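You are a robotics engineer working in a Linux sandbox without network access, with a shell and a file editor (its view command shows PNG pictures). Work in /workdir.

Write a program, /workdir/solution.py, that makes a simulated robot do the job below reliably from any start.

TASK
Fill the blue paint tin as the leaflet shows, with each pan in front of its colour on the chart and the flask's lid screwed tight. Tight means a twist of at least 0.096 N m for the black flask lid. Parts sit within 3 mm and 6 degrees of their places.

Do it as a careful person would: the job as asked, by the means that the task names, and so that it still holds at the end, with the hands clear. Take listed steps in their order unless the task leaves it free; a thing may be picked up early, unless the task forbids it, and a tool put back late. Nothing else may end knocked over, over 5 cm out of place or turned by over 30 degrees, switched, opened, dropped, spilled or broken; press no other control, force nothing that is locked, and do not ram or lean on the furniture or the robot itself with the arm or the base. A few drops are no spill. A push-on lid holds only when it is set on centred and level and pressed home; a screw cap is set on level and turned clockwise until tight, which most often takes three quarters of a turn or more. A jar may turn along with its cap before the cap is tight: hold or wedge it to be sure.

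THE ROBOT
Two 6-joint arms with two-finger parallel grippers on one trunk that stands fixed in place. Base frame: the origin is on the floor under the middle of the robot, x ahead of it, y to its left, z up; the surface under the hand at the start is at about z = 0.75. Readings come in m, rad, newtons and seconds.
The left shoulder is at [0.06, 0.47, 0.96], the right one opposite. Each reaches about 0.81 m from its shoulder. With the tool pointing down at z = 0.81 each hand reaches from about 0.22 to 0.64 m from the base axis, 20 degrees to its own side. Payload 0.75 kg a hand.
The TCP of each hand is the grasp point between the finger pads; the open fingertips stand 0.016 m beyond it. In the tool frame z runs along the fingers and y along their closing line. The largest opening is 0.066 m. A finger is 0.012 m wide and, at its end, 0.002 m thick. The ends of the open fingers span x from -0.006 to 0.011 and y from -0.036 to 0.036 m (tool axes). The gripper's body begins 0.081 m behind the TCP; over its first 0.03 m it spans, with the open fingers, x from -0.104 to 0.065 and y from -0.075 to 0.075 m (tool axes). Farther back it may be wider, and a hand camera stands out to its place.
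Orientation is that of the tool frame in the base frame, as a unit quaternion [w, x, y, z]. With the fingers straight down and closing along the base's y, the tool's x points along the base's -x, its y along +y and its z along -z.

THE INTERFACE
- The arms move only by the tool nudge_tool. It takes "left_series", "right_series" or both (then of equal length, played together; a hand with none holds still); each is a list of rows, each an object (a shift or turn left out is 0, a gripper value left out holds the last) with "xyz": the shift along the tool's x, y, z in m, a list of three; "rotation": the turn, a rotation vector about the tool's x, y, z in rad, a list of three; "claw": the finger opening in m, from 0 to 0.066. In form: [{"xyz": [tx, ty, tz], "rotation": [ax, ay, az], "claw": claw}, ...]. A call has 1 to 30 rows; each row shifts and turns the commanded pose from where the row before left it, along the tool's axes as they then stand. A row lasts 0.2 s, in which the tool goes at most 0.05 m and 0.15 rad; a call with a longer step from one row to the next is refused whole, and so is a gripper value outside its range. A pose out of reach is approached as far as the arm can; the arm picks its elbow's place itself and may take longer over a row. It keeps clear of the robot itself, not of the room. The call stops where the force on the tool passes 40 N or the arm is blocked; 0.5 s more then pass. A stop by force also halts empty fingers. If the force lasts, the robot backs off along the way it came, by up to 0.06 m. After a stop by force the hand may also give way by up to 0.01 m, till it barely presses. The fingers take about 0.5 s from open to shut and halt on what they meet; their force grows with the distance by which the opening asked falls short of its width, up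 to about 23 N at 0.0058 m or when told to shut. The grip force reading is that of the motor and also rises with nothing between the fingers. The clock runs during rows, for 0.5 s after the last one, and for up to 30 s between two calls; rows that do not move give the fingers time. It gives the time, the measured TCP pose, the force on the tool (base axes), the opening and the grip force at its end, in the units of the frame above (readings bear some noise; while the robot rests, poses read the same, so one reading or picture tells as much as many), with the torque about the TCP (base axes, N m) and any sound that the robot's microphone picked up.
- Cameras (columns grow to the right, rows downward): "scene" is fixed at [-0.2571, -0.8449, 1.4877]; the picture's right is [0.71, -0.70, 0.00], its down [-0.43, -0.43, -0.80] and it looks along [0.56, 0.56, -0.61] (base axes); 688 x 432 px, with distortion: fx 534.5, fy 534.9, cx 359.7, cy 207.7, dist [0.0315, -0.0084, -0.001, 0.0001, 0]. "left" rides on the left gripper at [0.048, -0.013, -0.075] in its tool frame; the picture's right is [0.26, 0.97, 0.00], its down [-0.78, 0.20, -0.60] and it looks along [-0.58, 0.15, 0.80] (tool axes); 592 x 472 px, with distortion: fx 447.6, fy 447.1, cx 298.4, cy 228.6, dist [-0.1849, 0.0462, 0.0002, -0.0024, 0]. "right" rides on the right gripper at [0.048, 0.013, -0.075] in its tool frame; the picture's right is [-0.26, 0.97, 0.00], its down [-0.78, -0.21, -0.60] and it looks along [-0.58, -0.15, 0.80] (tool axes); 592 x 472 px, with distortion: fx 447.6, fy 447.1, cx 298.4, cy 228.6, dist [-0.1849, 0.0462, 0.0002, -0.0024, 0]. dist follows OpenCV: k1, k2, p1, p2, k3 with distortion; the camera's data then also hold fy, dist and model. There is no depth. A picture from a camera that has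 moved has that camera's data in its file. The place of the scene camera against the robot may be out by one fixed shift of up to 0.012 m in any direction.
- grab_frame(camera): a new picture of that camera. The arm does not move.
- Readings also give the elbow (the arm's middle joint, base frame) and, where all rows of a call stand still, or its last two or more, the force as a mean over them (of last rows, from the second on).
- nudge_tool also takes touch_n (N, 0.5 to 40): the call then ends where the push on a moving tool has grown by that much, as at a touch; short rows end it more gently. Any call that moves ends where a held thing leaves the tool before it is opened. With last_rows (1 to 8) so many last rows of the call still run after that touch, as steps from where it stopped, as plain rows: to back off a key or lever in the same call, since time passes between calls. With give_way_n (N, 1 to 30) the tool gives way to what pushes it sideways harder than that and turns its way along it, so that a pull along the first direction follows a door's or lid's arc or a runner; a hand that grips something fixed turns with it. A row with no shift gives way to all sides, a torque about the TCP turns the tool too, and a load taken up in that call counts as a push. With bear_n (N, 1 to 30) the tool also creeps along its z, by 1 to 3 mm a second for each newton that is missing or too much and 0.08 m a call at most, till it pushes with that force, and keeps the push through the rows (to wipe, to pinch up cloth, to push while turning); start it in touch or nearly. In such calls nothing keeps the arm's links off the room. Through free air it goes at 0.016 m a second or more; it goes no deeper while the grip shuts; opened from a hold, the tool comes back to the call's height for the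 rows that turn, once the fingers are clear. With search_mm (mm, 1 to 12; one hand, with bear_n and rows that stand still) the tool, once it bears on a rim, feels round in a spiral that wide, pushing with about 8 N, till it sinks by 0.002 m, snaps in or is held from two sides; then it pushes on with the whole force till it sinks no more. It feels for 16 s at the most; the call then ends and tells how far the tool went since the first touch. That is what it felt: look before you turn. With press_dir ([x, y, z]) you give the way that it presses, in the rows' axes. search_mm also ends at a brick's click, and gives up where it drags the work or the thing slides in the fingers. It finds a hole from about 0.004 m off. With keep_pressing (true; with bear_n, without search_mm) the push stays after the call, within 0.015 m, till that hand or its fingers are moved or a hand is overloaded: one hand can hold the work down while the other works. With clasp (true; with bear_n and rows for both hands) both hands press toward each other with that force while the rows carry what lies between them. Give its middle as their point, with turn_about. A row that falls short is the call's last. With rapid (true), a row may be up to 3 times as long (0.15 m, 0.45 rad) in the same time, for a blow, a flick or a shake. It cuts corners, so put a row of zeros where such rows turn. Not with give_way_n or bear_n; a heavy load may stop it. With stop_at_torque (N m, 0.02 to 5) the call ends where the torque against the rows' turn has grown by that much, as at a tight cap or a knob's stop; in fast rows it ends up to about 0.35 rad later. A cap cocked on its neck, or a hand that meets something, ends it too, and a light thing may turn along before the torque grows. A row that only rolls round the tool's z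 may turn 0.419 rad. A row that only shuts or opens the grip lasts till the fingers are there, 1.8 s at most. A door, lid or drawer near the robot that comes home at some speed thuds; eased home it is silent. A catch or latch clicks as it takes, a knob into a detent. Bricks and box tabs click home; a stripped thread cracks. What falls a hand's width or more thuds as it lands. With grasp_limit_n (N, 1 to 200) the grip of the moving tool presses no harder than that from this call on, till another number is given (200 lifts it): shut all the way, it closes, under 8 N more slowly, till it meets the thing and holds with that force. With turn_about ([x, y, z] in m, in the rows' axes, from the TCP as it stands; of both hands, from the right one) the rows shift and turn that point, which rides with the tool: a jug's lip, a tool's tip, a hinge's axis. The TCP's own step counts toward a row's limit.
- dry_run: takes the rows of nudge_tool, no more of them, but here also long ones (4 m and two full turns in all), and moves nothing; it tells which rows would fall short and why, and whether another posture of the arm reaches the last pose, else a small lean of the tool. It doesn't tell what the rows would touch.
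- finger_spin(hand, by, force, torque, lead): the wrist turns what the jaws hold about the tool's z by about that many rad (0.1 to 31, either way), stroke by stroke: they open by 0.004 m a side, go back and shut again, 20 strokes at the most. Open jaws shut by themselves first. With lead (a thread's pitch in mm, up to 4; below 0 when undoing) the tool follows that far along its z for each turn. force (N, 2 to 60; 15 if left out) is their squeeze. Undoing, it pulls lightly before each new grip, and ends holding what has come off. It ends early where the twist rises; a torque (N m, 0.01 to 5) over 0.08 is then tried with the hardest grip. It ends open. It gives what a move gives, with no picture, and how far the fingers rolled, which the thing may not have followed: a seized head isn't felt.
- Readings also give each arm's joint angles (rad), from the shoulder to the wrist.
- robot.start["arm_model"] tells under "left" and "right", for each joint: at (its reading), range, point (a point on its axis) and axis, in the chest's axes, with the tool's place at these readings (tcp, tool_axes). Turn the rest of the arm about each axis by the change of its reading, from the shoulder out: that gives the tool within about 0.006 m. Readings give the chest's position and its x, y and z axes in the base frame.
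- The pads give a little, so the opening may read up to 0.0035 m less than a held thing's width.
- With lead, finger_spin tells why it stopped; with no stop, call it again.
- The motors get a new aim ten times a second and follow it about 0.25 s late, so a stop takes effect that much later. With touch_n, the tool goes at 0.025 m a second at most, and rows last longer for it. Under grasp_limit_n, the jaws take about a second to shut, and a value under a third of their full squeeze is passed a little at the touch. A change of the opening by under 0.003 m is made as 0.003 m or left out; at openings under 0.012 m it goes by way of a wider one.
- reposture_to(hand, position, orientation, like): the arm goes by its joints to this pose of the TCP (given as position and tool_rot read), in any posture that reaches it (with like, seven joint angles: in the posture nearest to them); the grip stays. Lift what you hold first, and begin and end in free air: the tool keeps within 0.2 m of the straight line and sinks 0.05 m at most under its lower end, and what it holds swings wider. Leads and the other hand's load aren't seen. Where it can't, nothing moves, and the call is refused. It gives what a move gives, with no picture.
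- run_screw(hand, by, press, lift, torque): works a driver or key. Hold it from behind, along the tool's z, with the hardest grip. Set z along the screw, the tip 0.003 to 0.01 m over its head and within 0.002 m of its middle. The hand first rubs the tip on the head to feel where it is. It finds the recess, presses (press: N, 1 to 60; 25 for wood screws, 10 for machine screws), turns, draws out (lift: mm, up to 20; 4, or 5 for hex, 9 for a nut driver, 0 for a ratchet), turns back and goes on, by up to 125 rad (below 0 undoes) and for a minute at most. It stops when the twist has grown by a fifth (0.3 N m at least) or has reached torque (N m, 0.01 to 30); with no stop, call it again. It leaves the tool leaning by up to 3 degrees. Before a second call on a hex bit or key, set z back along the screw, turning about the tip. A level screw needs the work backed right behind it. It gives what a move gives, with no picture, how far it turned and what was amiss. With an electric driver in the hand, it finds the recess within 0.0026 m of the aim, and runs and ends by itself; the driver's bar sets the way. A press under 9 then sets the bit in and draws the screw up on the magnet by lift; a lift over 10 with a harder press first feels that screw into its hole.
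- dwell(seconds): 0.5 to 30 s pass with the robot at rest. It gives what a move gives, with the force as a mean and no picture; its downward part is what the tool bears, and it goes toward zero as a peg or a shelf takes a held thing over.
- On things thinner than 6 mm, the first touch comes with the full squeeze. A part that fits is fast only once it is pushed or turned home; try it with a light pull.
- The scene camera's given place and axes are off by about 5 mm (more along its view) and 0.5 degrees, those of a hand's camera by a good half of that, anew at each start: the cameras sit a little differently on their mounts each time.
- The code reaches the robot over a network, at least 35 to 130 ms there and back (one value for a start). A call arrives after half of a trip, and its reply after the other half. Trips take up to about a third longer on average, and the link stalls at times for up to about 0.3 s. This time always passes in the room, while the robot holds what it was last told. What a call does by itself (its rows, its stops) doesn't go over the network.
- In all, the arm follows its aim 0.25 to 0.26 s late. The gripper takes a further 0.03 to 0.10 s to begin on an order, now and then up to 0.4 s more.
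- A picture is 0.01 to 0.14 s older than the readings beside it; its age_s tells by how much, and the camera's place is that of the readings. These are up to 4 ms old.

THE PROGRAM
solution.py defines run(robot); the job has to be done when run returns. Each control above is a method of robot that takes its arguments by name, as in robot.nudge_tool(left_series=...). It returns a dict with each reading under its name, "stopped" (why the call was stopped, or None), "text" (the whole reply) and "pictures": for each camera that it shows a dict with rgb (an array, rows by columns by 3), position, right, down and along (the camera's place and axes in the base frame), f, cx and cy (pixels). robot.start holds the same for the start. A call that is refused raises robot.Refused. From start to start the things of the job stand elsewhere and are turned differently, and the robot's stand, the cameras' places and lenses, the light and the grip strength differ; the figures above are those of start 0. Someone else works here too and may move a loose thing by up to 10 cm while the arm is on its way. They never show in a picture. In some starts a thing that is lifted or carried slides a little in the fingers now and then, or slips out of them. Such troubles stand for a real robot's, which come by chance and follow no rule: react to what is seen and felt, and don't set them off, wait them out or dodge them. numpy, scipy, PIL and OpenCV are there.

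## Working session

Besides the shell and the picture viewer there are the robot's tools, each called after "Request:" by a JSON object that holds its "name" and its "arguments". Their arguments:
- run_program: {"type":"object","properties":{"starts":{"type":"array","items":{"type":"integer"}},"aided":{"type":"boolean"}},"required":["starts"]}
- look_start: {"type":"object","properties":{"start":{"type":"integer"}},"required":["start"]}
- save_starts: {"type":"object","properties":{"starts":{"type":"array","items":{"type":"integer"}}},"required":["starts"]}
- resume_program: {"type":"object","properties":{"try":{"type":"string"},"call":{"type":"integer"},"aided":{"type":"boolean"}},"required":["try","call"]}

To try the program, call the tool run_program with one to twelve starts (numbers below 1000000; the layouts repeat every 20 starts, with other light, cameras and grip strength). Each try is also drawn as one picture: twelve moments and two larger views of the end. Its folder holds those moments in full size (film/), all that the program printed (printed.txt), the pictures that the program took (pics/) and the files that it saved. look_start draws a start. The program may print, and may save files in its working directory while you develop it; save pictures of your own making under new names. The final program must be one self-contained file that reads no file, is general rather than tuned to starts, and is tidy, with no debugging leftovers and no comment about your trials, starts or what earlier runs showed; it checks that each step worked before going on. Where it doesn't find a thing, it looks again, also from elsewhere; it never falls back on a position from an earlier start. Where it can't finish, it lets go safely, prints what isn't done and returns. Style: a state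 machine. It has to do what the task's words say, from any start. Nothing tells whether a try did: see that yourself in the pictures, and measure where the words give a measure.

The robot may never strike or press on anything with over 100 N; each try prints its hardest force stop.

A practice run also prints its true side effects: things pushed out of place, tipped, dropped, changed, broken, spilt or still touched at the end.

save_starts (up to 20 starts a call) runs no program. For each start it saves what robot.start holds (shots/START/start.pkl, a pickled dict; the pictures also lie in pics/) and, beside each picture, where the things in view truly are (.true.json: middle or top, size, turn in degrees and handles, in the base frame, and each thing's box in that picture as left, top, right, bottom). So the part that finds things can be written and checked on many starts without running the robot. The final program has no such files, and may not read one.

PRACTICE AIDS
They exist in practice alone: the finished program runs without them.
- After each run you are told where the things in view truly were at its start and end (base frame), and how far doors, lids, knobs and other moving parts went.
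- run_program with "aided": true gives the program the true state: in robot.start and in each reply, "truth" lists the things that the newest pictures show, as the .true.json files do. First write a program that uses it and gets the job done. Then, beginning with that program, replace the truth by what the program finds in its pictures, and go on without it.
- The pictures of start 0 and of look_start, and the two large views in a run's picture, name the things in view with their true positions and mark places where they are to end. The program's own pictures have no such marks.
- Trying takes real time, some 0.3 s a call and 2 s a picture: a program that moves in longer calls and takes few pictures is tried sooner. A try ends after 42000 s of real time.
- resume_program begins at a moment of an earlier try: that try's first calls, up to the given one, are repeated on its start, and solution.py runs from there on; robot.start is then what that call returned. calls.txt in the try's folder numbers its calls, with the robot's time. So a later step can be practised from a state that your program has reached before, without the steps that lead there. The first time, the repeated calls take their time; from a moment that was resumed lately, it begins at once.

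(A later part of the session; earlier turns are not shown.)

```bash
cd /workdir && cat src/job.py
```

```text
# The job

PARK = {"left": (0.28, 0.42, 1.08), "right": (0.24, -0.38, 1.08)}
TIN_LOOKS = ((0.45, 0.06, 0), (0.38, 0, -0.4), (0.52, 0.14, 0), (0.38, 0.18, 0.3), (0.48, -0.04, -0.6), (0.3, 0.08, 0))
SAFE, CARRY = 60.0, 47.0
ENTRY_OFFSET = 1.8
NO_FORCE = np.zeros((1, 3))
TIGHT = 0.096
MOST_STEPS = 200


def swung(T, point, by):
    """The hand's pose turned about its wrist so that the point moves sideways by so much."""
    wrist = apply(T, -TIP[:3, 3] - HAND * EZ)
    spoke = point - wrist
    by = by - EZ * (by @ spoke) / spoke[2]
    return pose(wrist, exp(np.cross(spoke, by) / (spoke @ spoke))) @ pose(-wrist) @ T


class Job:
    """The state machine: each state does one step, checks it and returns the next state."""

    def __init__(self, robot):
        self.robot = robot
        self.arms = [Arm(robot, hand) for hand in HANDS]
        self.parts, self.board = [], np.eye(4)
        self.arm, self.part, self.plan, self.held = self.arms[0], None, None, None

    def run(self):
        state = self.prepare
        while state:
            try:
                state = state()
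            except (Trouble, self.robot.Refused, np.linalg.LinAlgError) as trouble:
                print("Trouble:", trouble)
                state = None if state == self.finish else self.recover if self.part else self.finish

    def planner(self):
        return Planner(self.arms, self.parts, self.board)

    # Moving between the work and the waiting places

    def waiting_pose(self, arm, y=None):
        x, park_y, z = PARK[arm.hand]
        return inverse(arm.skew.anchor) @ pose([x, park_y if y is None else y, z], facing())

    def gate(self, arm):
        return self.waiting_pose(arm, arm.skew.anchor[1, 3] + arm.side * 0.18)

    def park(self, arm):
        if not arm.parked:
            arm.move(arm.above(arm.pose(), SAFE), self.gate(arm), self.waiting_pose(arm), pace=35)
            arm.parked = True

    def engage(self, arm):
        for other in self.arms:
            if other is not arm:
                self.park(other)
        if arm.parked:
            arm.move(self.gate(arm), pace=35)
        arm.parked, self.arm = False, arm

    # Looking

    def look(self):
        """Takes a picture and corrects the arm's pose by the tin in it; view.anchored tells whether it could."""
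        arm, view = self.arm, self.arm.picture()
        bare = view.masked
        for part in self.parts:
            if part.done or (part is self.part and self.held is not None):
                T = part.pose if part.done else arm.pose() @ self.held
                view.cover(apply(inverse(view.T) @ T, part.hull()), 3)
        fit = follow_tin(arm, view) if arm.skew.samples else None
        if fit is None:
            fit = find_tin(view)
            if fit is not None:
                self.place_tin(level(view.T @ fit.C))
        if fit is not None:
            T = inverse(fit.C) @ inverse(arm.mount)
            B = lever(T[:3, 3])
            arm.skew.learn(arm.q, T, B @ fit.covariance @ B.T * 2)
        view.T, view.masked, view.anchored = arm.pose() @ arm.mount, bare, fit is not None
        return view

    def place_tin(self, found):
        """Takes note of the tin's being found afresh at this pose in the axes used so far."""
        if not self.arm.skew.samples:
            anchor = self.arm.skew.anchor @ found
            for arm in self.arms:
                if not arm.skew.samples:
                    arm.skew.anchor = anchor
        elif np.linalg.norm(found[:2, 3]) > 0.015 or abs(heading(found)) > 0.1:
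            change = inverse(flat(*found[:2, 3] / MM, 0, heading(found)))
            self.board = change @ self.board
            for arm in self.arms:
                arm.skew.rebase(change)
            for part in self.parts:
                if part.pose is not None and not part.done:
                    part.pose = change @ part.pose

    def look_at(self, arm, target, yaw, away):
        T = arm.viewpoint(target, yaw, away)
        if T is None:
            return None
        self.engage(arm)
        arm.travel(T, SAFE, claw=WIDEST if self.held is None else None)
        return self.look()

    def seek_tin(self, arm):
        """Looks from above, from one place after another, until the tin is in the picture."""
        for x, y, yaw in TIN_LOOKS:
            target = apply(inverse(arm.skew.anchor), [x, y, BOARD_GUESS * MM]) / MM
            view = self.look_at(arm, target, yaw * arm.side, 380)
            if view and view.anchored:
                return
        raise Trouble("the paint tin was not found")

    def note_parts(self, view, heights=(0,)):
        """Notes where the picture shows the parts that are still loose; returns those that it shows."""
        seen = []
        for part in self.parts:
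            T = None if part.done else find_part(view, part, heights if part is self.part else (0,))
            if T is not None and distance(apply(inverse(self.board), T[None, :3, 3]), BOARD_BOX) < 0.1:
                part.pose = level(T if part.pose is None else part.nearest_turn(T, part.pose))
                seen.append(part)
        return seen

    def see_held(self):
        """Looks at the part in the fingers and at the tin below; returns the part's pose."""
        arm, part = self.arm, self.part
        if not self.holding():
            raise Trouble(f"the {part.name} has left the fingers")
        view = self.look()
        if self.plan.final and not view.anchored:
            self.seek_tin(arm)
            raise Trouble("the tin was not seen where it had been")
        B, guess = block_diag(self.held[:3, :3].T, self.held[:3, :3].T), arm.pose() @ self.pinched(self.held)
        spreads = [B @ np.diag([0.003, 0.0002, slide, 0.004, turn, 0.004]) ** 2 @ B.T for slide, turn in part.slides]
        T, _ = part.fit_either(view, guess, *zip(spreads, (16, 28)))
        if T is not None:
            self.held = inverse(arm.pose()) @ T
        elif self.plan.final and part.troubles < 3:
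            self.plan = self.planner().lay_aside(part, self.plan)
            raise Trouble(f"the {part.name} is not seen square in the fingers")
        return arm.pose() @ self.held

    def holding(self):
        return self.held is not None and abs(self.arm.gap + 1 - self.part.width(self.plan.hold)) < 3

    def pinched(self, held):
        """The nearest pose in the fingers that the two flat pads allow."""
        return step(unstep(held @ self.plan.hold) * [1, 0, 1, 0, 1, 0]) @ inverse(self.plan.hold)

    def take_hold(self, T):
        """Shuts the fingers on the part, which lies at T."""
        self.arm.grip(0)
        self.held = self.pinched(inverse(self.arm.pose()) @ T)
        if not self.holding():
            raise Trouble(f"the fingers missed the {self.part.name}")

    def touch(self):
        for arm in self.arms:
            arm.skew.touches += 1

    # States

    def prepare(self):
        """Calibrates the hand cameras and clears the space over the table."""
        for arm in reversed(self.arms):
            known, waiting = arm.find_mount(View(self.robot.start["pictures"][arm.hand])), self.waiting_pose(arm)
            arm.move(arm.above(arm.pose(), waiting[2, 3] / MM - 30), waiting, claw=WIDEST)
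            arm.parked = True
            for y in (0.3, 0.2, 0.1):
                if not known:
                    arm.move(self.waiting_pose(arm, arm.side * y))
                    known = arm.find_mount(arm.picture())
                    arm.move(self.waiting_pose(arm))
        return self.locate_tin

    def locate_tin(self):
        """Finds the tin and reads from its chart which pan belongs in which well."""
        arm, colours = self.arms[0], None
        self.seek_tin(arm)
        for yaw, y in ((-0.7, 20), (-1.3, 0), (0, 0), (-0.4, -40), (-1.0, 50)):
            if colours is None:
                view = self.look_at(arm, (70, y, 0), yaw, 260)
                colours = read_chart(view) if view and view.anchored else None
        if colours is None:
            raise Trouble("the colour chart could not be read")
        self.parts = [Pan(colour, y) for colour, y in zip(colours, WELL_YS)]
        self.parts += [Brush("brush", flat(CLIP_X, np.mean(CLIP_YS), CLIP_SEAT + 4.5)),
                       Flask("flask", flat(0, BAY_Y, BAY_FLOOR)), Lid()]
        return self.survey

    def survey(self):
        """Each hand takes its bearings from the tin and looks over its end of the board."""
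        for arm in self.arms:
            for y, yaw, away in ((30, 0.8, 270), (70, 0.5, 240), (0, 1.2, 240), (60, 1.2, 300), (0, 0.3, 330)):
                view = None if arm.skew.samples else self.look_at(arm, (50, arm.side * y, 0), -arm.side * yaw, away)
                if view and view.anchored:
                    self.note_parts(view)
            view = self.look_at(arm, (50, arm.side * 190, 0), -arm.side * 0.3, 260)
            if view:
                self.note_parts(view)
        return self.choose

    def choose(self):
        """Takes the next part in the leaflet's order and plans its way."""
        self.part, self.plan = next((part for part in self.parts if not part.done), None), None
        if self.part is None:
            return self.inspect
        if self.part.troubles > 10:
            return self.finish
        if self.part.pose is None:
            return self.search
        self.plan = self.planner().plan(self.part)
        self.part.pose = self.part.pose @ flat(0, 0, 0, self.plan.turn)
        return self.pick

    def search(self):
        """Looks for the part where it was last, then all over the board."""
        part = self.part
        places = [(x, y) for y in (190, -190, 0, 260, -250, 90, -90) for x in (0, 110)]
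        if part.hint is not None:
            places = sorted(places + [tuple(part.hint)], key=lambda place: np.linalg.norm(place - part.hint))
        for turn in (0.3, 0.9):
            for x, y in places:
                for arm in sorted(self.arms, key=lambda arm: -arm.side * y):
                    view = self.look_at(arm, (x, y, 0), -arm.side * turn * (y > -220), 220)
                    if view:
                        break
                if view and part in self.note_parts(view, (0, 10, 20)):
                    return self.choose
        print(f"The {part.name} was not found.")
        return self.finish

    def pick(self):
        """Closes in on the part, looking at it on the way, and takes it."""
        arm, part, hold = self.plan.arm, self.part, self.plan.hold
        width, strain = part.width(hold), arm.strain(part.pose @ hold)
        self.engage(arm)
        arm.travel(raised(part.pose @ hold, 42), SAFE - 15, claw=max(width + OPENING, 42))
        for height in (part.box[1, 2] / MM - part.grip_z + 5, 0):
            planned, view = part.pose, self.look()
            T, _ = part.fit_resting(view, planned, [0.004, 0.004, 0.002, 0.02, 0.02, 0.1], 20)
            lost = T is None or not part.confirmed(view, T)
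            part.hint, part.pose = planned[:2, 3] / MM, None
            if height or lost:
                self.note_parts(view, (0, 10, 20) if lost else ())
            if not lost:
                part.pose = level(T)
            if part.pose is None:
                raise Trouble(f"the {part.name} is not where it was")
            if lost or np.linalg.norm(difference(T, planned)[:2]) > 0.012 or arm.strain(part.pose @ hold) > strain + 8:
                part.troubles += 0.5
                return self.choose
            arm.settle(raised(part.pose @ hold, height), 1.2 if height == 0 else 3, pace=10,
                       claw=None if height else width + OPENING)
        self.take_hold(part.pose)
        return self.turn if isinstance(part, Lid) and part.on_neck(part.pose) else self.carry

    def carry(self):
        """Brings the part over its goal."""
        arm, part, plan = self.arm, self.part, self.plan
        goal = part.leaning(arm.side, ENTRY_OFFSET, 0) if plan.final and isinstance(part, Block) else plan.goal
        under = -part.box[0, 2] / MM
        over = (52 if isinstance(part, Lid) else 39 + under) - goal[2, 3] / MM
        arm.travel(raised(goal, over) @ inverse(self.held), CARRY + under + part.grip_z)
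        self.see_held()
        if not plan.final:
            return self.set_down
        return self.insert if isinstance(part, Block) else self.lay_in if isinstance(part, Brush) else self.cap

    def set_down(self):
        """Leaves the part on the board for the next hold."""
        arm, goal = self.arm, self.plan.goal
        arm.move(raised(goal, 5) @ inverse(self.held), pace=10)
        self.see_held()
        arm.move(raised(goal, -0.3) @ inverse(self.held), pace=3, forces=NO_FORCE)
        return self.release

    def insert(self):
        """Dips one corner into the recess, slides it against the two walls and lowers the part along them."""
        arm, part = self.arm, self.part
        toward = np.array([-1, arm.side, 0])
        low = part.box[1] * toward
        nook = apply(part.leaning(arm.side, 0, 0), low)
        for wider, farther in ((0, 1.3), (0, 1.6), (0.7, 1.3), (0, 2.2), (1.2, 1.8)):
            entry = ENTRY_OFFSET + wider
            arm.settle(part.leaning(arm.side, entry, -3) @ inverse(self.held), 1.5, pace=8)
            self.see_held()
            for depth in (2.0, 3.5):
                arm.move(part.leaning(arm.side, entry, depth) @ inverse(self.held), pace=2, forces=NO_FORCE)
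                corner = apply(arm.pose() @ self.held, low)
                if corner[2] < nook[2] - 0.8 * MM:
                    break
            slid = swung(arm.pose(), corner, nook - corner + toward * farther * MM)
            sunk = raised(slid, (nook - apply(slid @ self.held, low))[2] / MM - 6.5)
            rocked = [turned(sunk, corner, yaw) for yaw in (0.015, -0.015, 0)]
            arm.move(slid, sunk, *rocked, pace=1.5, forces=[0.3 * toward] * 5)
            self.touch()
            off = difference(self.see_held(), part.home) / MM
            if off[2] < part.rim - part.home[2, 3] / MM - 0.6 and np.hypot(*off[:2]) < 2:
                return self.lower if isinstance(part, Flask) else self.release
        raise Trouble(f"the {part.name} does not go in")

    def lower(self):
        """Straightens the flask in the bay and lowers it to the floor."""
        arm, part = self.arm, self.part
        arm.move(*(raised(part.home, mm) @ inverse(self.held) for mm in (5, 0)), pace=2, forces=np.zeros((2, 3)))
        if difference(self.see_held(), part.home)[2] > 5 * MM:
            raise Trouble("the flask has caught on the bay")
        return self.release

    def lay_in(self):
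        """Lays the brush into both clips."""
        arm, part = self.arm, self.part
        arm.settle(raised(part.home, 8) @ inverse(self.held), 0.9, pace=8)
        self.see_held()
        arm.move(raised(part.home, -0.5) @ inverse(self.held), pace=2, forces=NO_FORCE)
        self.touch()
        return self.release

    def cap(self):
        """Sets the lid level on the flask's neck."""
        arm, goal = self.arm, self.plan.goal
        for _ in range(4):
            arm.settle(raised(goal, 14) @ inverse(self.held), 1.0, pace=8)
            self.see_held()
            arm.move(raised(goal, 2) @ inverse(self.held), pace=2, forces=NO_FORCE)
            self.touch()
            if self.part.on_thread(self.see_held()):
                return self.turn
        raise Trouble("the lid does not go on the neck")

    def turn(self):
        """One clockwise stroke under a light push, in steps that get shorter once the twist rises.

        The lid is tight when the twist has grown to twice the measure, or stays past it while the fingers slip.
        """
        arm, lid = self.arm, self.part
        start, angle = heading(arm.pose() @ self.held), 0.0
        while angle < np.pi and len(lid.twists) < MOST_STEPS:
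            rising = lid.rises(2).max() > 0.6 * TIGHT
            angle += np.radians(5 if rising else 15)
            height = (arm.pose() @ self.held)[2, 3] / MM
            goal = flat(0, BAY_Y, height - 2, start - angle) @ inverse(self.held)
            if arm.strain(goal) > (4 if angle > STROKE else 1e6):
                return self.regrip
            arm.move(goal, pace=11, forces=[-2.5 * rising * EZ])
            lid.twists.append(arm.twist())
            lid.tight = lid.rises(4).mean() > 2 * TIGHT or lid.rises(12).mean() > 1.4 * TIGHT
            if lid.tight:
                self.touch()
                return self.release
        return self.regrip if len(lid.twists) < MOST_STEPS else self.release

    def regrip(self):
        """Opens the fingers, turns the hand back and takes the lid anew."""
        arm, lid, hold = self.arm, self.part, self.plan.hold
        T = raised(lid.home, 1.5) @ flat(0, 0, 0, heading(arm.pose() @ self.held))
        for _ in range(12):
            if arm.strain(T @ flat(0, 0, 0, lid.turns[1]) @ hold) < max(arm.strain(T @ hold), 1.5):
                T = T @ flat(0, 0, 0, lid.turns[1])
        lid.pose, self.held = T, None
        self.touch()
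        arm.grip(lid.width(hold) + OPENING)
        arm.move(T @ hold, pace=10)
        self.look()
        if np.linalg.norm(difference(T @ hold, arm.pose())[:3]) > 1.5 * MM:
            arm.settle(T @ hold, 1.5, pace=10)
        self.take_hold(T)
        return self.turn

    def release(self):
        """Lets go, draws back and looks where the part has come to lie."""
        arm, part = self.arm, self.part
        part.pose, self.held = level(arm.pose() @ self.held), None
        arm.grip(part.width(self.plan.hold) + OPENING - 2)
        arm.move(raised(arm.pose(), 42 if isinstance(part, Brush) else 22))
        if isinstance(part, Brush):
            arm.grip(42)
        lean = 0.1 if isinstance(part, Block) else 0.015
        T, _ = part.fit_resting(self.look(), part.pose, [0.003, 0.003, 0.003, lean, lean, 0.1], 16)
        if T is None:
            raise Trouble(f"the {part.name} is not where it was put")
        part.pose = level(T)
        part.done = self.plan.final and part.seated(T)
        if self.plan.final and not part.done:
            raise Trouble(f"the {part.name} does not sit in its place")
        return self.choose

    def inspect(self):
        """Looks over the filled tin; a part that none of the pictures shows in its place is taken up again."""
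        doubted = [part for part in self.parts if not isinstance(part, Flask)]
        arm = self.arms[0]
        for y, yaw, away in ((0, -0.9, 260), (-50, -0.4, 200), (60, -0.4, 200), (-40, -1.3, 200)):
            view = self.look_at(arm, (10, y, 20), yaw, away) if doubted else None
            for part in list(doubted) if view and view.anchored else ():
                T, _ = part.fit(view, part.home, [0.003, 0.003, 0.0007, 0.01, 0.01, 0.05], 10)
                if T is not None and part.seated(T):
                    doubted.remove(part)
        for part in doubted:
            part.hint, part.pose, part.done = part.home[:2, 3] / MM, None, False
            part.troubles += 4
        return self.choose if doubted else self.finish

    def recover(self):
        """Frees the hand after a step that went wrong, and starts on the part anew."""
        arm, part = self.arm, self.part
        part.troubles += 1
        if part.troubles > 15:
            return self.finish
        if self.plan:
            part.failed.append(self.plan)
        for each in self.arms:
            each.play.doubt(each.q, 3)
        if self.holding():
            if isinstance(part, Lid) and part.on_neck(arm.pose() @ self.held):
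                return self.release
            if len(part.failed) % 3 == 0 or part.troubles > 10:
                self.plan = self.planner().lay_aside(part, self.plan)
            arm.rise(CARRY)
            return self.carry
        if self.held is not None:
            part.hint, part.pose, self.held = arm.pose()[:2, 3] / MM, None, None
        if arm.gap < 38:
            arm.grip(arm.gap + OPENING)
        arm.rise(CARRY)
        return self.choose

    def finish(self):
        """Takes the hands clear and tells what is left undone."""
        if self.held is not None:
            self.arm.grip(self.arm.gap + OPENING)
        for part in self.parts:
            if not part.done:
                print(f"Not done: the {part.name}.")
        if not self.parts:
            print("Not done: the whole job.")
        for arm in self.arms:
            self.park(arm)
        return None


def run(robot):
    Job(robot).run()
```

```bash
cd /workdir && cat src/arm.py src/plan.py
```

```text
# The arms as they truly move

TIP = flat(4.33, 0, 15.2)
STIFFNESS = np.array([40.0, 160.0, 170.0, 30.0, 35.0, 17.0])
WIDEST = 66.0
BOARD_GUESS = 756.0
STAND_FRONT, STAND_TOP, OVER_STAND = 0.18, 0.847, 100.0
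GRIPPER = MM * np.array([(u * (1 + 0.29 * back), s * min(33 + 0.42 * back, 59), 16 - back)
                         for back in range(0, 92, 5) for u in (-1, 1) for s in (-1, 1)]
                        + [(x, s * y, z) for x, y in ((-100, 22), (52, 28), (18, 74), (-30, 74))
                           for s in (-1, 1) for z in (-80, -95, -110)])


def tip_pose(hand, q):
    return pose(*fk(hand, q)) @ TIP


def tip_joints(hand, T):
    T = T @ inverse(TIP)
    return ik(hand, T[:3, 3], T[:3, :3])


def tip_jacobian(hand, q):
    p, R, points, axes = chain(hand, q)
    return np.vstack([np.cross(axes, p + R @ TIP[:3, 3] - points).T, axes.T])


class Skew:
    """Takes joint readings to true fingertip poses in the tin's axes.

    The anchor is the tin's place in the base frame; what remains is a Gaussian process over the joint angles.
    The tin is loose, so it is allowed to creep a little with each touch.
    """

    ANCHOR_SPREAD = np.array([0.03, 0.03, 0.015, 0.004, 0.004, 0.1]) ** 2
    CREEP = np.array([0.5 * MM, 0.5 * MM, 0, 0, 0, 0.004]) ** 2

    def __init__(self, hand):
        self.hand = hand
        self.anchor, self.samples, self.seen, self.touches = flat(0, 0, BOARD_GUESS), [], [], 0

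    def read(self, q):
        return inverse(self.anchor) @ tip_pose(self.hand, q)

    def features(self, q, touches):
        R = self.anchor[:3, :3].T
        return q, block_diag(R, R) @ tip_jacobian(self.hand, q), lever(self.read(q)[:3, 3]), touches

    def kernel(self, a, others):
        """Covariance between the error at one posture and those at others, side by side."""
        q, J, A, touches = (np.array(column) for column in zip(*others))
        d2 = (q - a[0]) ** 2
        k = 0.03 ** 2 + 0.005 ** 2 * np.exp(-d2 / 2 / 0.2 ** 2) \
            + 0.006 ** 2 * np.exp(-d2.sum(1, keepdims=True) / 2 / 0.7 ** 2)
        loose = self.ANCHOR_SPREAD + np.outer(np.minimum(touches, a[3]), self.CREEP)
        return (np.einsum("aj,nj,nbj->anb", a[1], k, J) + np.einsum("aj,nj,nbj->anb", a[2], loose, A)).reshape(6, -1)

    def learn(self, q, T, covariance):
        self.samples.append((q, T, covariance + np.diag([0.15 * MM] * 3 + [0.001] * 3) ** 2, self.touches))
        if len(self.samples) > 40:
            Q = np.array([s[0] for s in self.samples])
            del self.samples[int((np.linalg.norm(Q[:, None] - Q, axis=2) + 9 * np.tri(len(Q))).min(1).argmin())]
        self.solve()
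        if len(self.samples) < 12:
            w = self.ANCHOR_SPREAD * (np.hstack([s[2].T for s in self.seen]) @ self.weights)
            self.anchor = self.anchor @ inverse(step(w * [1, 1, 1, 0, 0, 1]))
            self.solve()

    def solve(self):
        self.seen = [self.features(s[0], s[3]) for s in self.samples]
        K = np.vstack([self.kernel(s, self.seen) for s in self.seen]) + block_diag(*(s[2] for s in self.samples))
        self.inverse = np.linalg.inv(K)
        self.weights = self.inverse @ np.concatenate([difference(s[1], self.read(s[0])) for s in self.samples])

    def rebase(self, change):
        """The tin has been moved: change takes poses in its old axes to its new ones."""
        self.anchor = self.anchor @ inverse(change)
        self.samples = [(q, change @ T, covariance, touches) for q, T, covariance, touches in self.samples]
        self.touches += 100
        if self.samples:
            self.solve()

    def mean(self, q):
        return self.kernel(self.features(q, self.touches), self.seen) @ self.weights if self.seen else np.zeros(6)

    def covariance(self, q):
        here = self.features(q, self.touches)
        k = self.kernel(here, self.seen) if self.seen else None
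        return self.kernel(here, [here]) - (k @ self.inverse @ k.T if self.seen else 0)

    def pose(self, q):
        return shifted(self.read(q), self.mean(q))

    def joints(self, T, near):
        """The joint readings at which the fingertips lie at T, or None."""
        q = tip_joints(self.hand, self.anchor @ T)
        q = near if q is None else q
        for _ in range(3):
            if q is not None:
                q = tip_joints(self.hand, self.anchor @ shifted(T, -self.mean(q)))
        return q


class Play:
    """Where the soft joints rest against their command: they sag with their load and trail by their friction.

    A Kalman filter tracks the error of the commanded pose as reckoned, and for each joint its sag,
    its friction and how that grows with the load.
    """

    SHAKE = np.diag(np.repeat([0.6 * MM, 0.0018], 3)) ** 2
    SCATTER = np.diag([1.0, 1.8, 1.1, 1.2, 1.2, 1.2]) ** 2 * 1e-6
    DRIFT = np.diag(np.repeat([0.03 * MM, 0.00025], 3)) ** 2

    def __init__(self, hand):
        self.hand = hand
        self.state = np.ravel([[0, 2.8, 3, 10, 6, 0], [4.8, 2, 5, 1, 1.3, 4], [0, 1.45, 0.8, 0, 0, 0]]) * 1e-3
        spread = np.ravel([[0] * 6, [0, 0.7, 1, 8, 8, 0], [1.5, 1.5, 2, 1, 1, 1.5], [0, 0.4, 0.4, 0, 0, 0]]) * 1e-3
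        self.P = np.diag(spread ** 2)

    def terms(self, q, way):
        load = gravity(self.hand, q)
        return np.hstack([np.diag(load), -np.eye(6) * way, -np.diag(way * np.abs(load))])

    def lag(self, q, way=0):
        return self.terms(q, way) @ self.state

    def restart(self, q, spread):
        """The commanded pose as guessed from the readings alone, good to so many rad at each joint."""
        p, R = fk(self.hand, q - self.lag(q))
        B = lever(-p) @ jacobian(self.hand, q) * spread
        self.P = block_diag(B @ B.T, self.P[6:, 6:])
        return pose(p, R)

    def doubt(self, q, spread):
        """Allows for a shift of the commanded pose by about so many mm."""
        B = lever(-fk(self.hand, q)[0]) * spread * MM
        self.P[:6, :6] += B @ B.T

    def learn(self, aim, q, way):
        """Takes in where the joints came to rest; returns the correction of the commanded pose.

        A miss far beyond the play means that the robot cut a row short, which shifts the commanded pose.
        """
        p, moved = fk(self.hand, aim)[0], np.abs(way) >= 1
        to_joints = np.linalg.inv(jacobian(self.hand, aim))
        self.P[:6, :6] += lever(-p) @ self.DRIFT @ lever(-p).T
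        H = np.hstack([to_joints @ lever(p), self.terms(q, way)])[moved]
        noise = (to_joints @ self.SHAKE @ to_joints.T + self.SCATTER)[moved][:, moved]
        miss = (q - aim - self.lag(q, way))[moved]
        if miss @ np.linalg.solve(H @ self.P @ H.T + noise, miss) > 80:
            self.doubt(aim, 10)
        S = H @ self.P @ H.T + noise
        gain = self.P @ H.T @ np.linalg.inv(S * max(1, miss @ np.linalg.solve(S, miss) / 30))
        self.P -= gain @ H @ self.P
        change = gain @ miss
        self.state += change[6:]
        self.state[6:] = np.maximum(self.state[6:], 0)
        return step(change[:6])


class Arm:
    """One arm. Its poses are those of the point between the fingertips, as they truly are, in the tin's axes."""

    def __init__(self, robot, hand):
        self.robot, self.hand, self.side = robot, hand, -SIGN[hand]
        self.skew, self.play = Skew(hand), Play(hand)
        self.take(robot.start)
        self.command = self.play.restart(self.q, 0.004)
        self.mount = inverse(tip_pose(hand, self.q)) @ View(robot.start["pictures"][hand]).T
        self.parked = False

    def take(self, reply):
        self.reply = reply
        self.q = read_joints(self.hand, reply)
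        self.gap = reply[self.hand + "_finger_gap"] / MM

    def pose(self):
        return self.skew.pose(self.q)

    def joints(self, T):
        return self.skew.joints(T, self.q)

    def twist(self):
        """The torque with which the wrist's motor turns the hand clockwise, its friction included."""
        return -np.dot(self.reply[self.hand + "_wrist_torque"], fk(self.hand, self.q)[1][:, 2])

    def clearance(self, q):
        """By how many mm the open gripper, as commanded, keeps in front of the robot's stand or above it."""
        X = apply(pose(*fk(self.hand, q - self.play.lag(q))), GRIPPER)
        return np.maximum(X[:, 0] - STAND_FRONT, X[:, 2] - STAND_TOP).min() / MM

    def strain(self, T):
        """What it costs the arm to hold this pose: more near full stretch or its stand, infinite out of reach."""
        q = self.joints(T)
        if q is None or q[2] < 0.62 or np.any(q < Q_LOW + 0.1) or np.any(q > Q_HIGH - 0.1):
            return np.inf
        excess = [(1.0 - q[2]) / 0.15, (abs(q[5]) - 2.2) / 0.4, (7 - self.clearance(q)) / 1.5]
        return np.sum(np.maximum(excess, 0) ** 2)

    def send(self, aims, claw=None, rest=1, **options):
        """Commands these joint angles, one row each (more where a step is long)."""
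        poses = []
        for q in aims:
            start, goal = poses[-1] if poses else self.command, pose(*fk(self.hand, q))
            d = difference(goal, start)
            n = int(max(np.linalg.norm(d[:3]) / 0.045, np.linalg.norm(d[3:]) / 0.14)) + 1
            poses += [shifted(start, d * (i + 1) / n) for i in range(n)]
        poses += [None] * rest
        while poses:
            rows = []
            for T in poses[:30]:
                d = np.zeros(6) if T is None else np.round(unstep(inverse(self.command) @ T), 4)
                self.command = self.command @ step(d)
                rows.append({"xyz": d[:3].tolist(), "rotation": d[3:].tolist()})
                if claw is not None:
                    rows[-1]["claw"] = round(min(claw, WIDEST) * MM, 4)
            del poses[:30]
            self.take(self.robot.nudge_tool(**{self.hand + "_series": rows}, **options))
            if self.reply["stopped"]:
                self.command = self.play.restart(self.q, 0.012)
                raise Trouble(f"the {self.hand} arm stopped: {self.reply['stopped']}")

    def path(self, q, goal, pace):
        """Joint angles along the straight way from q to the goal; the wrist rolls the way its range allows."""
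        start, end = self.skew.pose(q), self.joints(goal)
        if end is None:
            raise Trouble(f"a pose is out of the {self.hand} arm's reach")
        roll = SIGN[self.hand] * (end[5] - q[5])
        d = difference(goal @ flat(0, 0, 0, -roll), start)
        n = int(max(np.linalg.norm(d[:3]) / (pace * MM), np.linalg.norm(difference(goal, start)[3:]) / 0.11,
                    abs(roll) / 0.13)) + 1
        between = (self.joints(shifted(start, d * i / n) @ flat(0, 0, 0, roll * i / n)) for i in range(1, n))
        return np.array([q] + [q for q in between if q is not None] + [end])

    def route(self, goals, pace):
        paths = []
        for goal in goals:
            paths.append(self.path(paths[-1][-1] if paths else self.q, goal, pace))
        return paths

    def move(self, *goals, pace=25, forces=None, **options):
        """Goes straight from goal to goal, pace mm a row, with each joint's play taken up beforehand.

        With forces (N, one for each goal) the joints are also bent so far that the fingertips press there.
        """
        way, bend, aims = np.zeros(6), np.zeros(6), []
        for i, path in enumerate(self.route(goals, pace)):
            before = bend
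            if forces is not None:
                bend = self.skew.features(path[-1], 0)[1][:3].T @ forces[i] / STIFFNESS
            ways = np.diff(path, axis=0) * (len(path) - 1) / 0.8e-3
            for k, (point, pull) in enumerate(zip(path, np.vstack([ways[:1], ways]))):
                way = np.where(np.abs(pull) >= 1, np.sign(pull), way if i else pull)
                aims.append(point + before + (bend - before) * k / (len(path) - 1) - self.play.lag(point, way))
        self.send(aims, **options)
        if forces is None:
            self.command = self.play.learn(aims[-1], self.q, way) @ self.command

    def settle(self, goal, within, **options):
        """Moves until the readings put the fingertips within so many mm of the goal."""
        for attempt in range(3):
            self.move(goal, **options)
            shift, turn = np.linalg.norm(difference(goal, self.pose()).reshape(2, 3), axis=1)
            if shift < within * MM and turn < within * 0.015:
                break
            if attempt and shift > 5 * MM:
                raise Trouble(f"the {self.hand} hand is held back")

    def above(self, T, height):
        """The pose lifted to at least so many mm above the board, drawn toward the shoulder if the reach asks it."""
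        T = raised(T, max(height - T[2, 3] / MM, 0))
        inward = (apply(inverse(self.skew.anchor), SHOULDER[self.hand]) - T[:3, 3]) * [0.01, 0.01, 0]
        for _ in range(15):
            q = self.joints(T)
            if q is None or q[2] < 0.6:
                T = shifted(T, inward)
            else:
                break
        return T

    def rise(self, height):
        if self.pose()[2, 3] < (height - 2) * MM:
            self.move(self.above(self.pose(), height), pace=10)

    def travel(self, goal, height, **options):
        """Goes to the goal by a way on which the fingertips keep at least so many mm above the board."""
        for level_mm in (height, max(height, OVER_STAND)):
            lifted = [self.above(T, level_mm) for T in (self.pose(), goal) if T[2, 3] < (level_mm - 2) * MM]
            room = [self.clearance(q) for q in np.vstack(self.route(lifted + [goal], 25))]
            if min(room) > min(room[0], room[-1], 4) - 1:
                break
        self.move(*lifted, goal, **options)

    def grip(self, gap, **options):
        """Sets the fingers' opening in mm, with the joints amid their play so that they keep still."""
        self.send([self.q - self.play.lag(self.q)], claw=gap, rest=3, **options)

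    def picture(self):
        view = View(self.robot.grab_frame(camera=self.hand)["pictures"][self.hand])
        view.T = self.pose() @ self.mount
        for hull in finger_hulls(self.gap):
            view.cover(apply(inverse(self.mount), hull))
        return view

    def find_mount(self, view):
        """Finds the camera's true place on the gripper from the outline of the fingertips."""
        view.masked = np.zeros_like(view.masked)
        edges, C = finger_edges(self.gap), inverse(self.mount)
        dark = cv2.GaussianBlur(np.minimum(view.hsv[..., 2], 0.45), (0, 0), 1.5)
        shifts = np.stack(np.meshgrid(*[np.arange(-10, 11) * MM] * 3), -1).reshape(-1, 3)
        n = outline(view, C, edges[::2])[1]
        uv = view.pixel(apply(C, edges[None, ::2, :3] + shifts[:, None]))
        score = np.tanh((sample(dark, uv + 4 * n) - sample(dark, uv - 4 * n)) / 0.15).sum(1)
        fit = align(view, C @ pose(shifts[score.argmax()]), lambda eye: edges, [0.003] * 3 + [0.004] * 3, (6, 4, 3, 2))
        if fit.share > 0.8:
            self.mount = inverse(fit.C)
        return fit.share > 0.8

    def viewpoint(self, target, yaw, away):
        """A pose from which the camera, so many mm away, has the target (mm) in the clear part of its picture."""
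        for tilt in (-0.2, 0.0, 0.2, 0.4):
            camera = facing(yaw, tilt) @ self.mount[:3, :3]
            T = pose((np.array(target) - away * camera @ [0, -0.15, 1]) * MM, camera) @ inverse(self.mount)
            if self.strain(T) < 4:
                return T
        return None


class Trouble(Exception):
    """A step did not go as planned."""


# Choosing hands and holds

Plan = namedtuple("Plan", "cost arm turn hold goal final")
NO_PLAN = Plan(np.inf, None, None, None, None, False)
OPENING = 12.0
STROKE = np.radians(60)
BAY_TO_CHART = np.array([0.5, 0.87, 0])


def cheapest(options, default):
    return min(options, key=lambda option: option[0], default=default)


class Planner:
    """Chooses the hand and the hold for a part, and a spot to hand it over where one hand cannot do it all."""

    def __init__(self, arms, parts, board):
        self.arms, self.parts, self.board = arms, parts, board

    def room(self, points, part):
        """The least distance in mm from the points to the tin and to the other parts."""
        gaps = [distance(points, box) for box in TIN_BLOCKS]
        gaps += [distance(apply(inverse(other.pose), points), other.box)
                 for other in self.parts if other is not part and other.pose is not None]
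        return min(gaps) / MM

    def cost(self, arm, part, place, hold):
        """Cost of having the open fingers about the part at this place. The hand stays over the board."""
        T = place @ hold
        strain = arm.strain(T)
        if np.isinf(strain):
            return strain
        fingers = [finger_points(part.width(hold) + extra, s, range(0, 36, 6))
                   for s in (-1, 1) for extra in (0, OPENING)]
        room = self.room(apply(T, np.vstack(fingers)), part)
        beyond = np.abs(apply(inverse(self.board) @ T, HAND_POINTS)[:, 1]).max() - BOARD_BOX[1, 1]
        return strain + max(beyond / 0.015, 0) ** 2 + max(4 - room, 0) ** 2 + 40 * (room < 0.5)

    def pick(self, arm, part, place, hold):
        return cheapest([(self.cost(arm, part, place @ flat(0, 0, 0, turn), hold), turn) for turn in part.turns], None)

    def finish(self, arm, part, hold):
        """The cost of bringing the part home, and its pose there.

        The lid is set on where the wrist has a stroke left and the camera faces the body of the tin.
        """
        if isinstance(part, Lid):
            starts = [part.home @ flat(0, 0, 0, turn) for turn in part.turns]
            strains = np.array([arm.strain(T @ hold) for T in starts])
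            strains += np.roll(strains, int(round(STROKE / part.turns[1])))
            strains += [1 + (T @ hold)[:3, 0] @ BAY_TO_CHART for T in starts]
            return strains.min(), starts[strains.argmin()]
        places = [part.home] if isinstance(part, Brush) else [part.leaning(arm.side, 0, 0)]
        places += [part.home] * isinstance(part, Flask)
        return max(arm.strain(T @ hold) for T in places), part.home

    def holds(self, part, final):
        """Each hand's holds on the part with their costs; one that has failed before costs more."""
        def failures(arm, hold):
            return sum(plan.arm is arm and np.allclose(plan.hold, hold, atol=0.1) for plan in part.failed)

        return [(cost + 5 * failures(arm, hold), arm, hold)
                for arm in self.arms for cost, hold in part.holds(arm.side, final)]

    def direct(self, part, place):
        best = NO_PLAN
        for cost, arm, hold in self.holds(part, True):
            if cost < best.cost:
                ending, goal = self.finish(arm, part, hold)
                if cost + ending < best.cost:
                    taking, turn = self.pick(arm, part, place, hold)
                    best = cheapest([best, Plan(cost + ending + taking, arm, turn, hold, goal, True)], None)
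        return best

    def spots(self, part):
        """Free places on the board for the part, those best within reach of both arms first."""
        shoulders = [apply(inverse(arm.skew.anchor), SHOULDER[arm.hand]) for arm in self.arms]
        grid = np.array([(x, y, z) for x in np.linspace(*part.box[:, 0], 4) for y in np.linspace(*part.box[:, 1], 9)
                         for z in part.box[:, 2]])
        spots = [self.board @ flat(x, side * y, part.rest_z, yaw) for x in range(-38, 150, 15)
                 for y in range(137, 280, 15) for side in (-1, 1) for yaw in (0, np.pi / 2)]
        for T in sorted(spots, key=lambda T: max(np.linalg.norm(T[:3, 3] - s) for s in shoulders)):
            if self.room(apply(T, grid), part) > 7 and distance(apply(T, grid), TIN_BOX) > 7 * MM:
                yield T

    def shift(self, part, spots):
        """The cheapest way to move the part to one of the spots, each given with the cost of going on from it."""
        best = NO_PLAN
        for cost, arm, hold in self.holds(part, False):
            taking, turn = self.pick(arm, part, part.pose, hold)
            for onward, spot in spots:
                if cost + taking + onward < best.cost:
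                    laying, lay = self.pick(arm, part, spot, hold)
                    plan = Plan(cost + taking + onward + laying, arm, turn, hold, spot @ flat(0, 0, 0, lay), False)
                    best = cheapest([best, plan], None)
        return best

    def lay_aside(self, part, plan):
        """Changes the plan for a held part into leaving it on the board."""
        spots = [(self.pick(plan.arm, part, T, plan.hold), T) for T in islice(self.spots(part), 40)]
        _, turn, spot = cheapest([(*way, T) for way, T in spots], (0, 0, part.pose))
        return plan._replace(goal=spot @ flat(0, 0, 0, turn), final=False)

    def plan(self, part):
        best = self.direct(part, part.pose)
        if best.cost > 12:
            spots = [(self.direct(part, T).cost + 8, T) for T in islice(self.spots(part), 12)]
            best = cheapest([best, self.shift(part, spots)], None)
        if np.isinf(best.cost):
            raise Trouble(f"no hand reaches the {part.name}")
        return best
```

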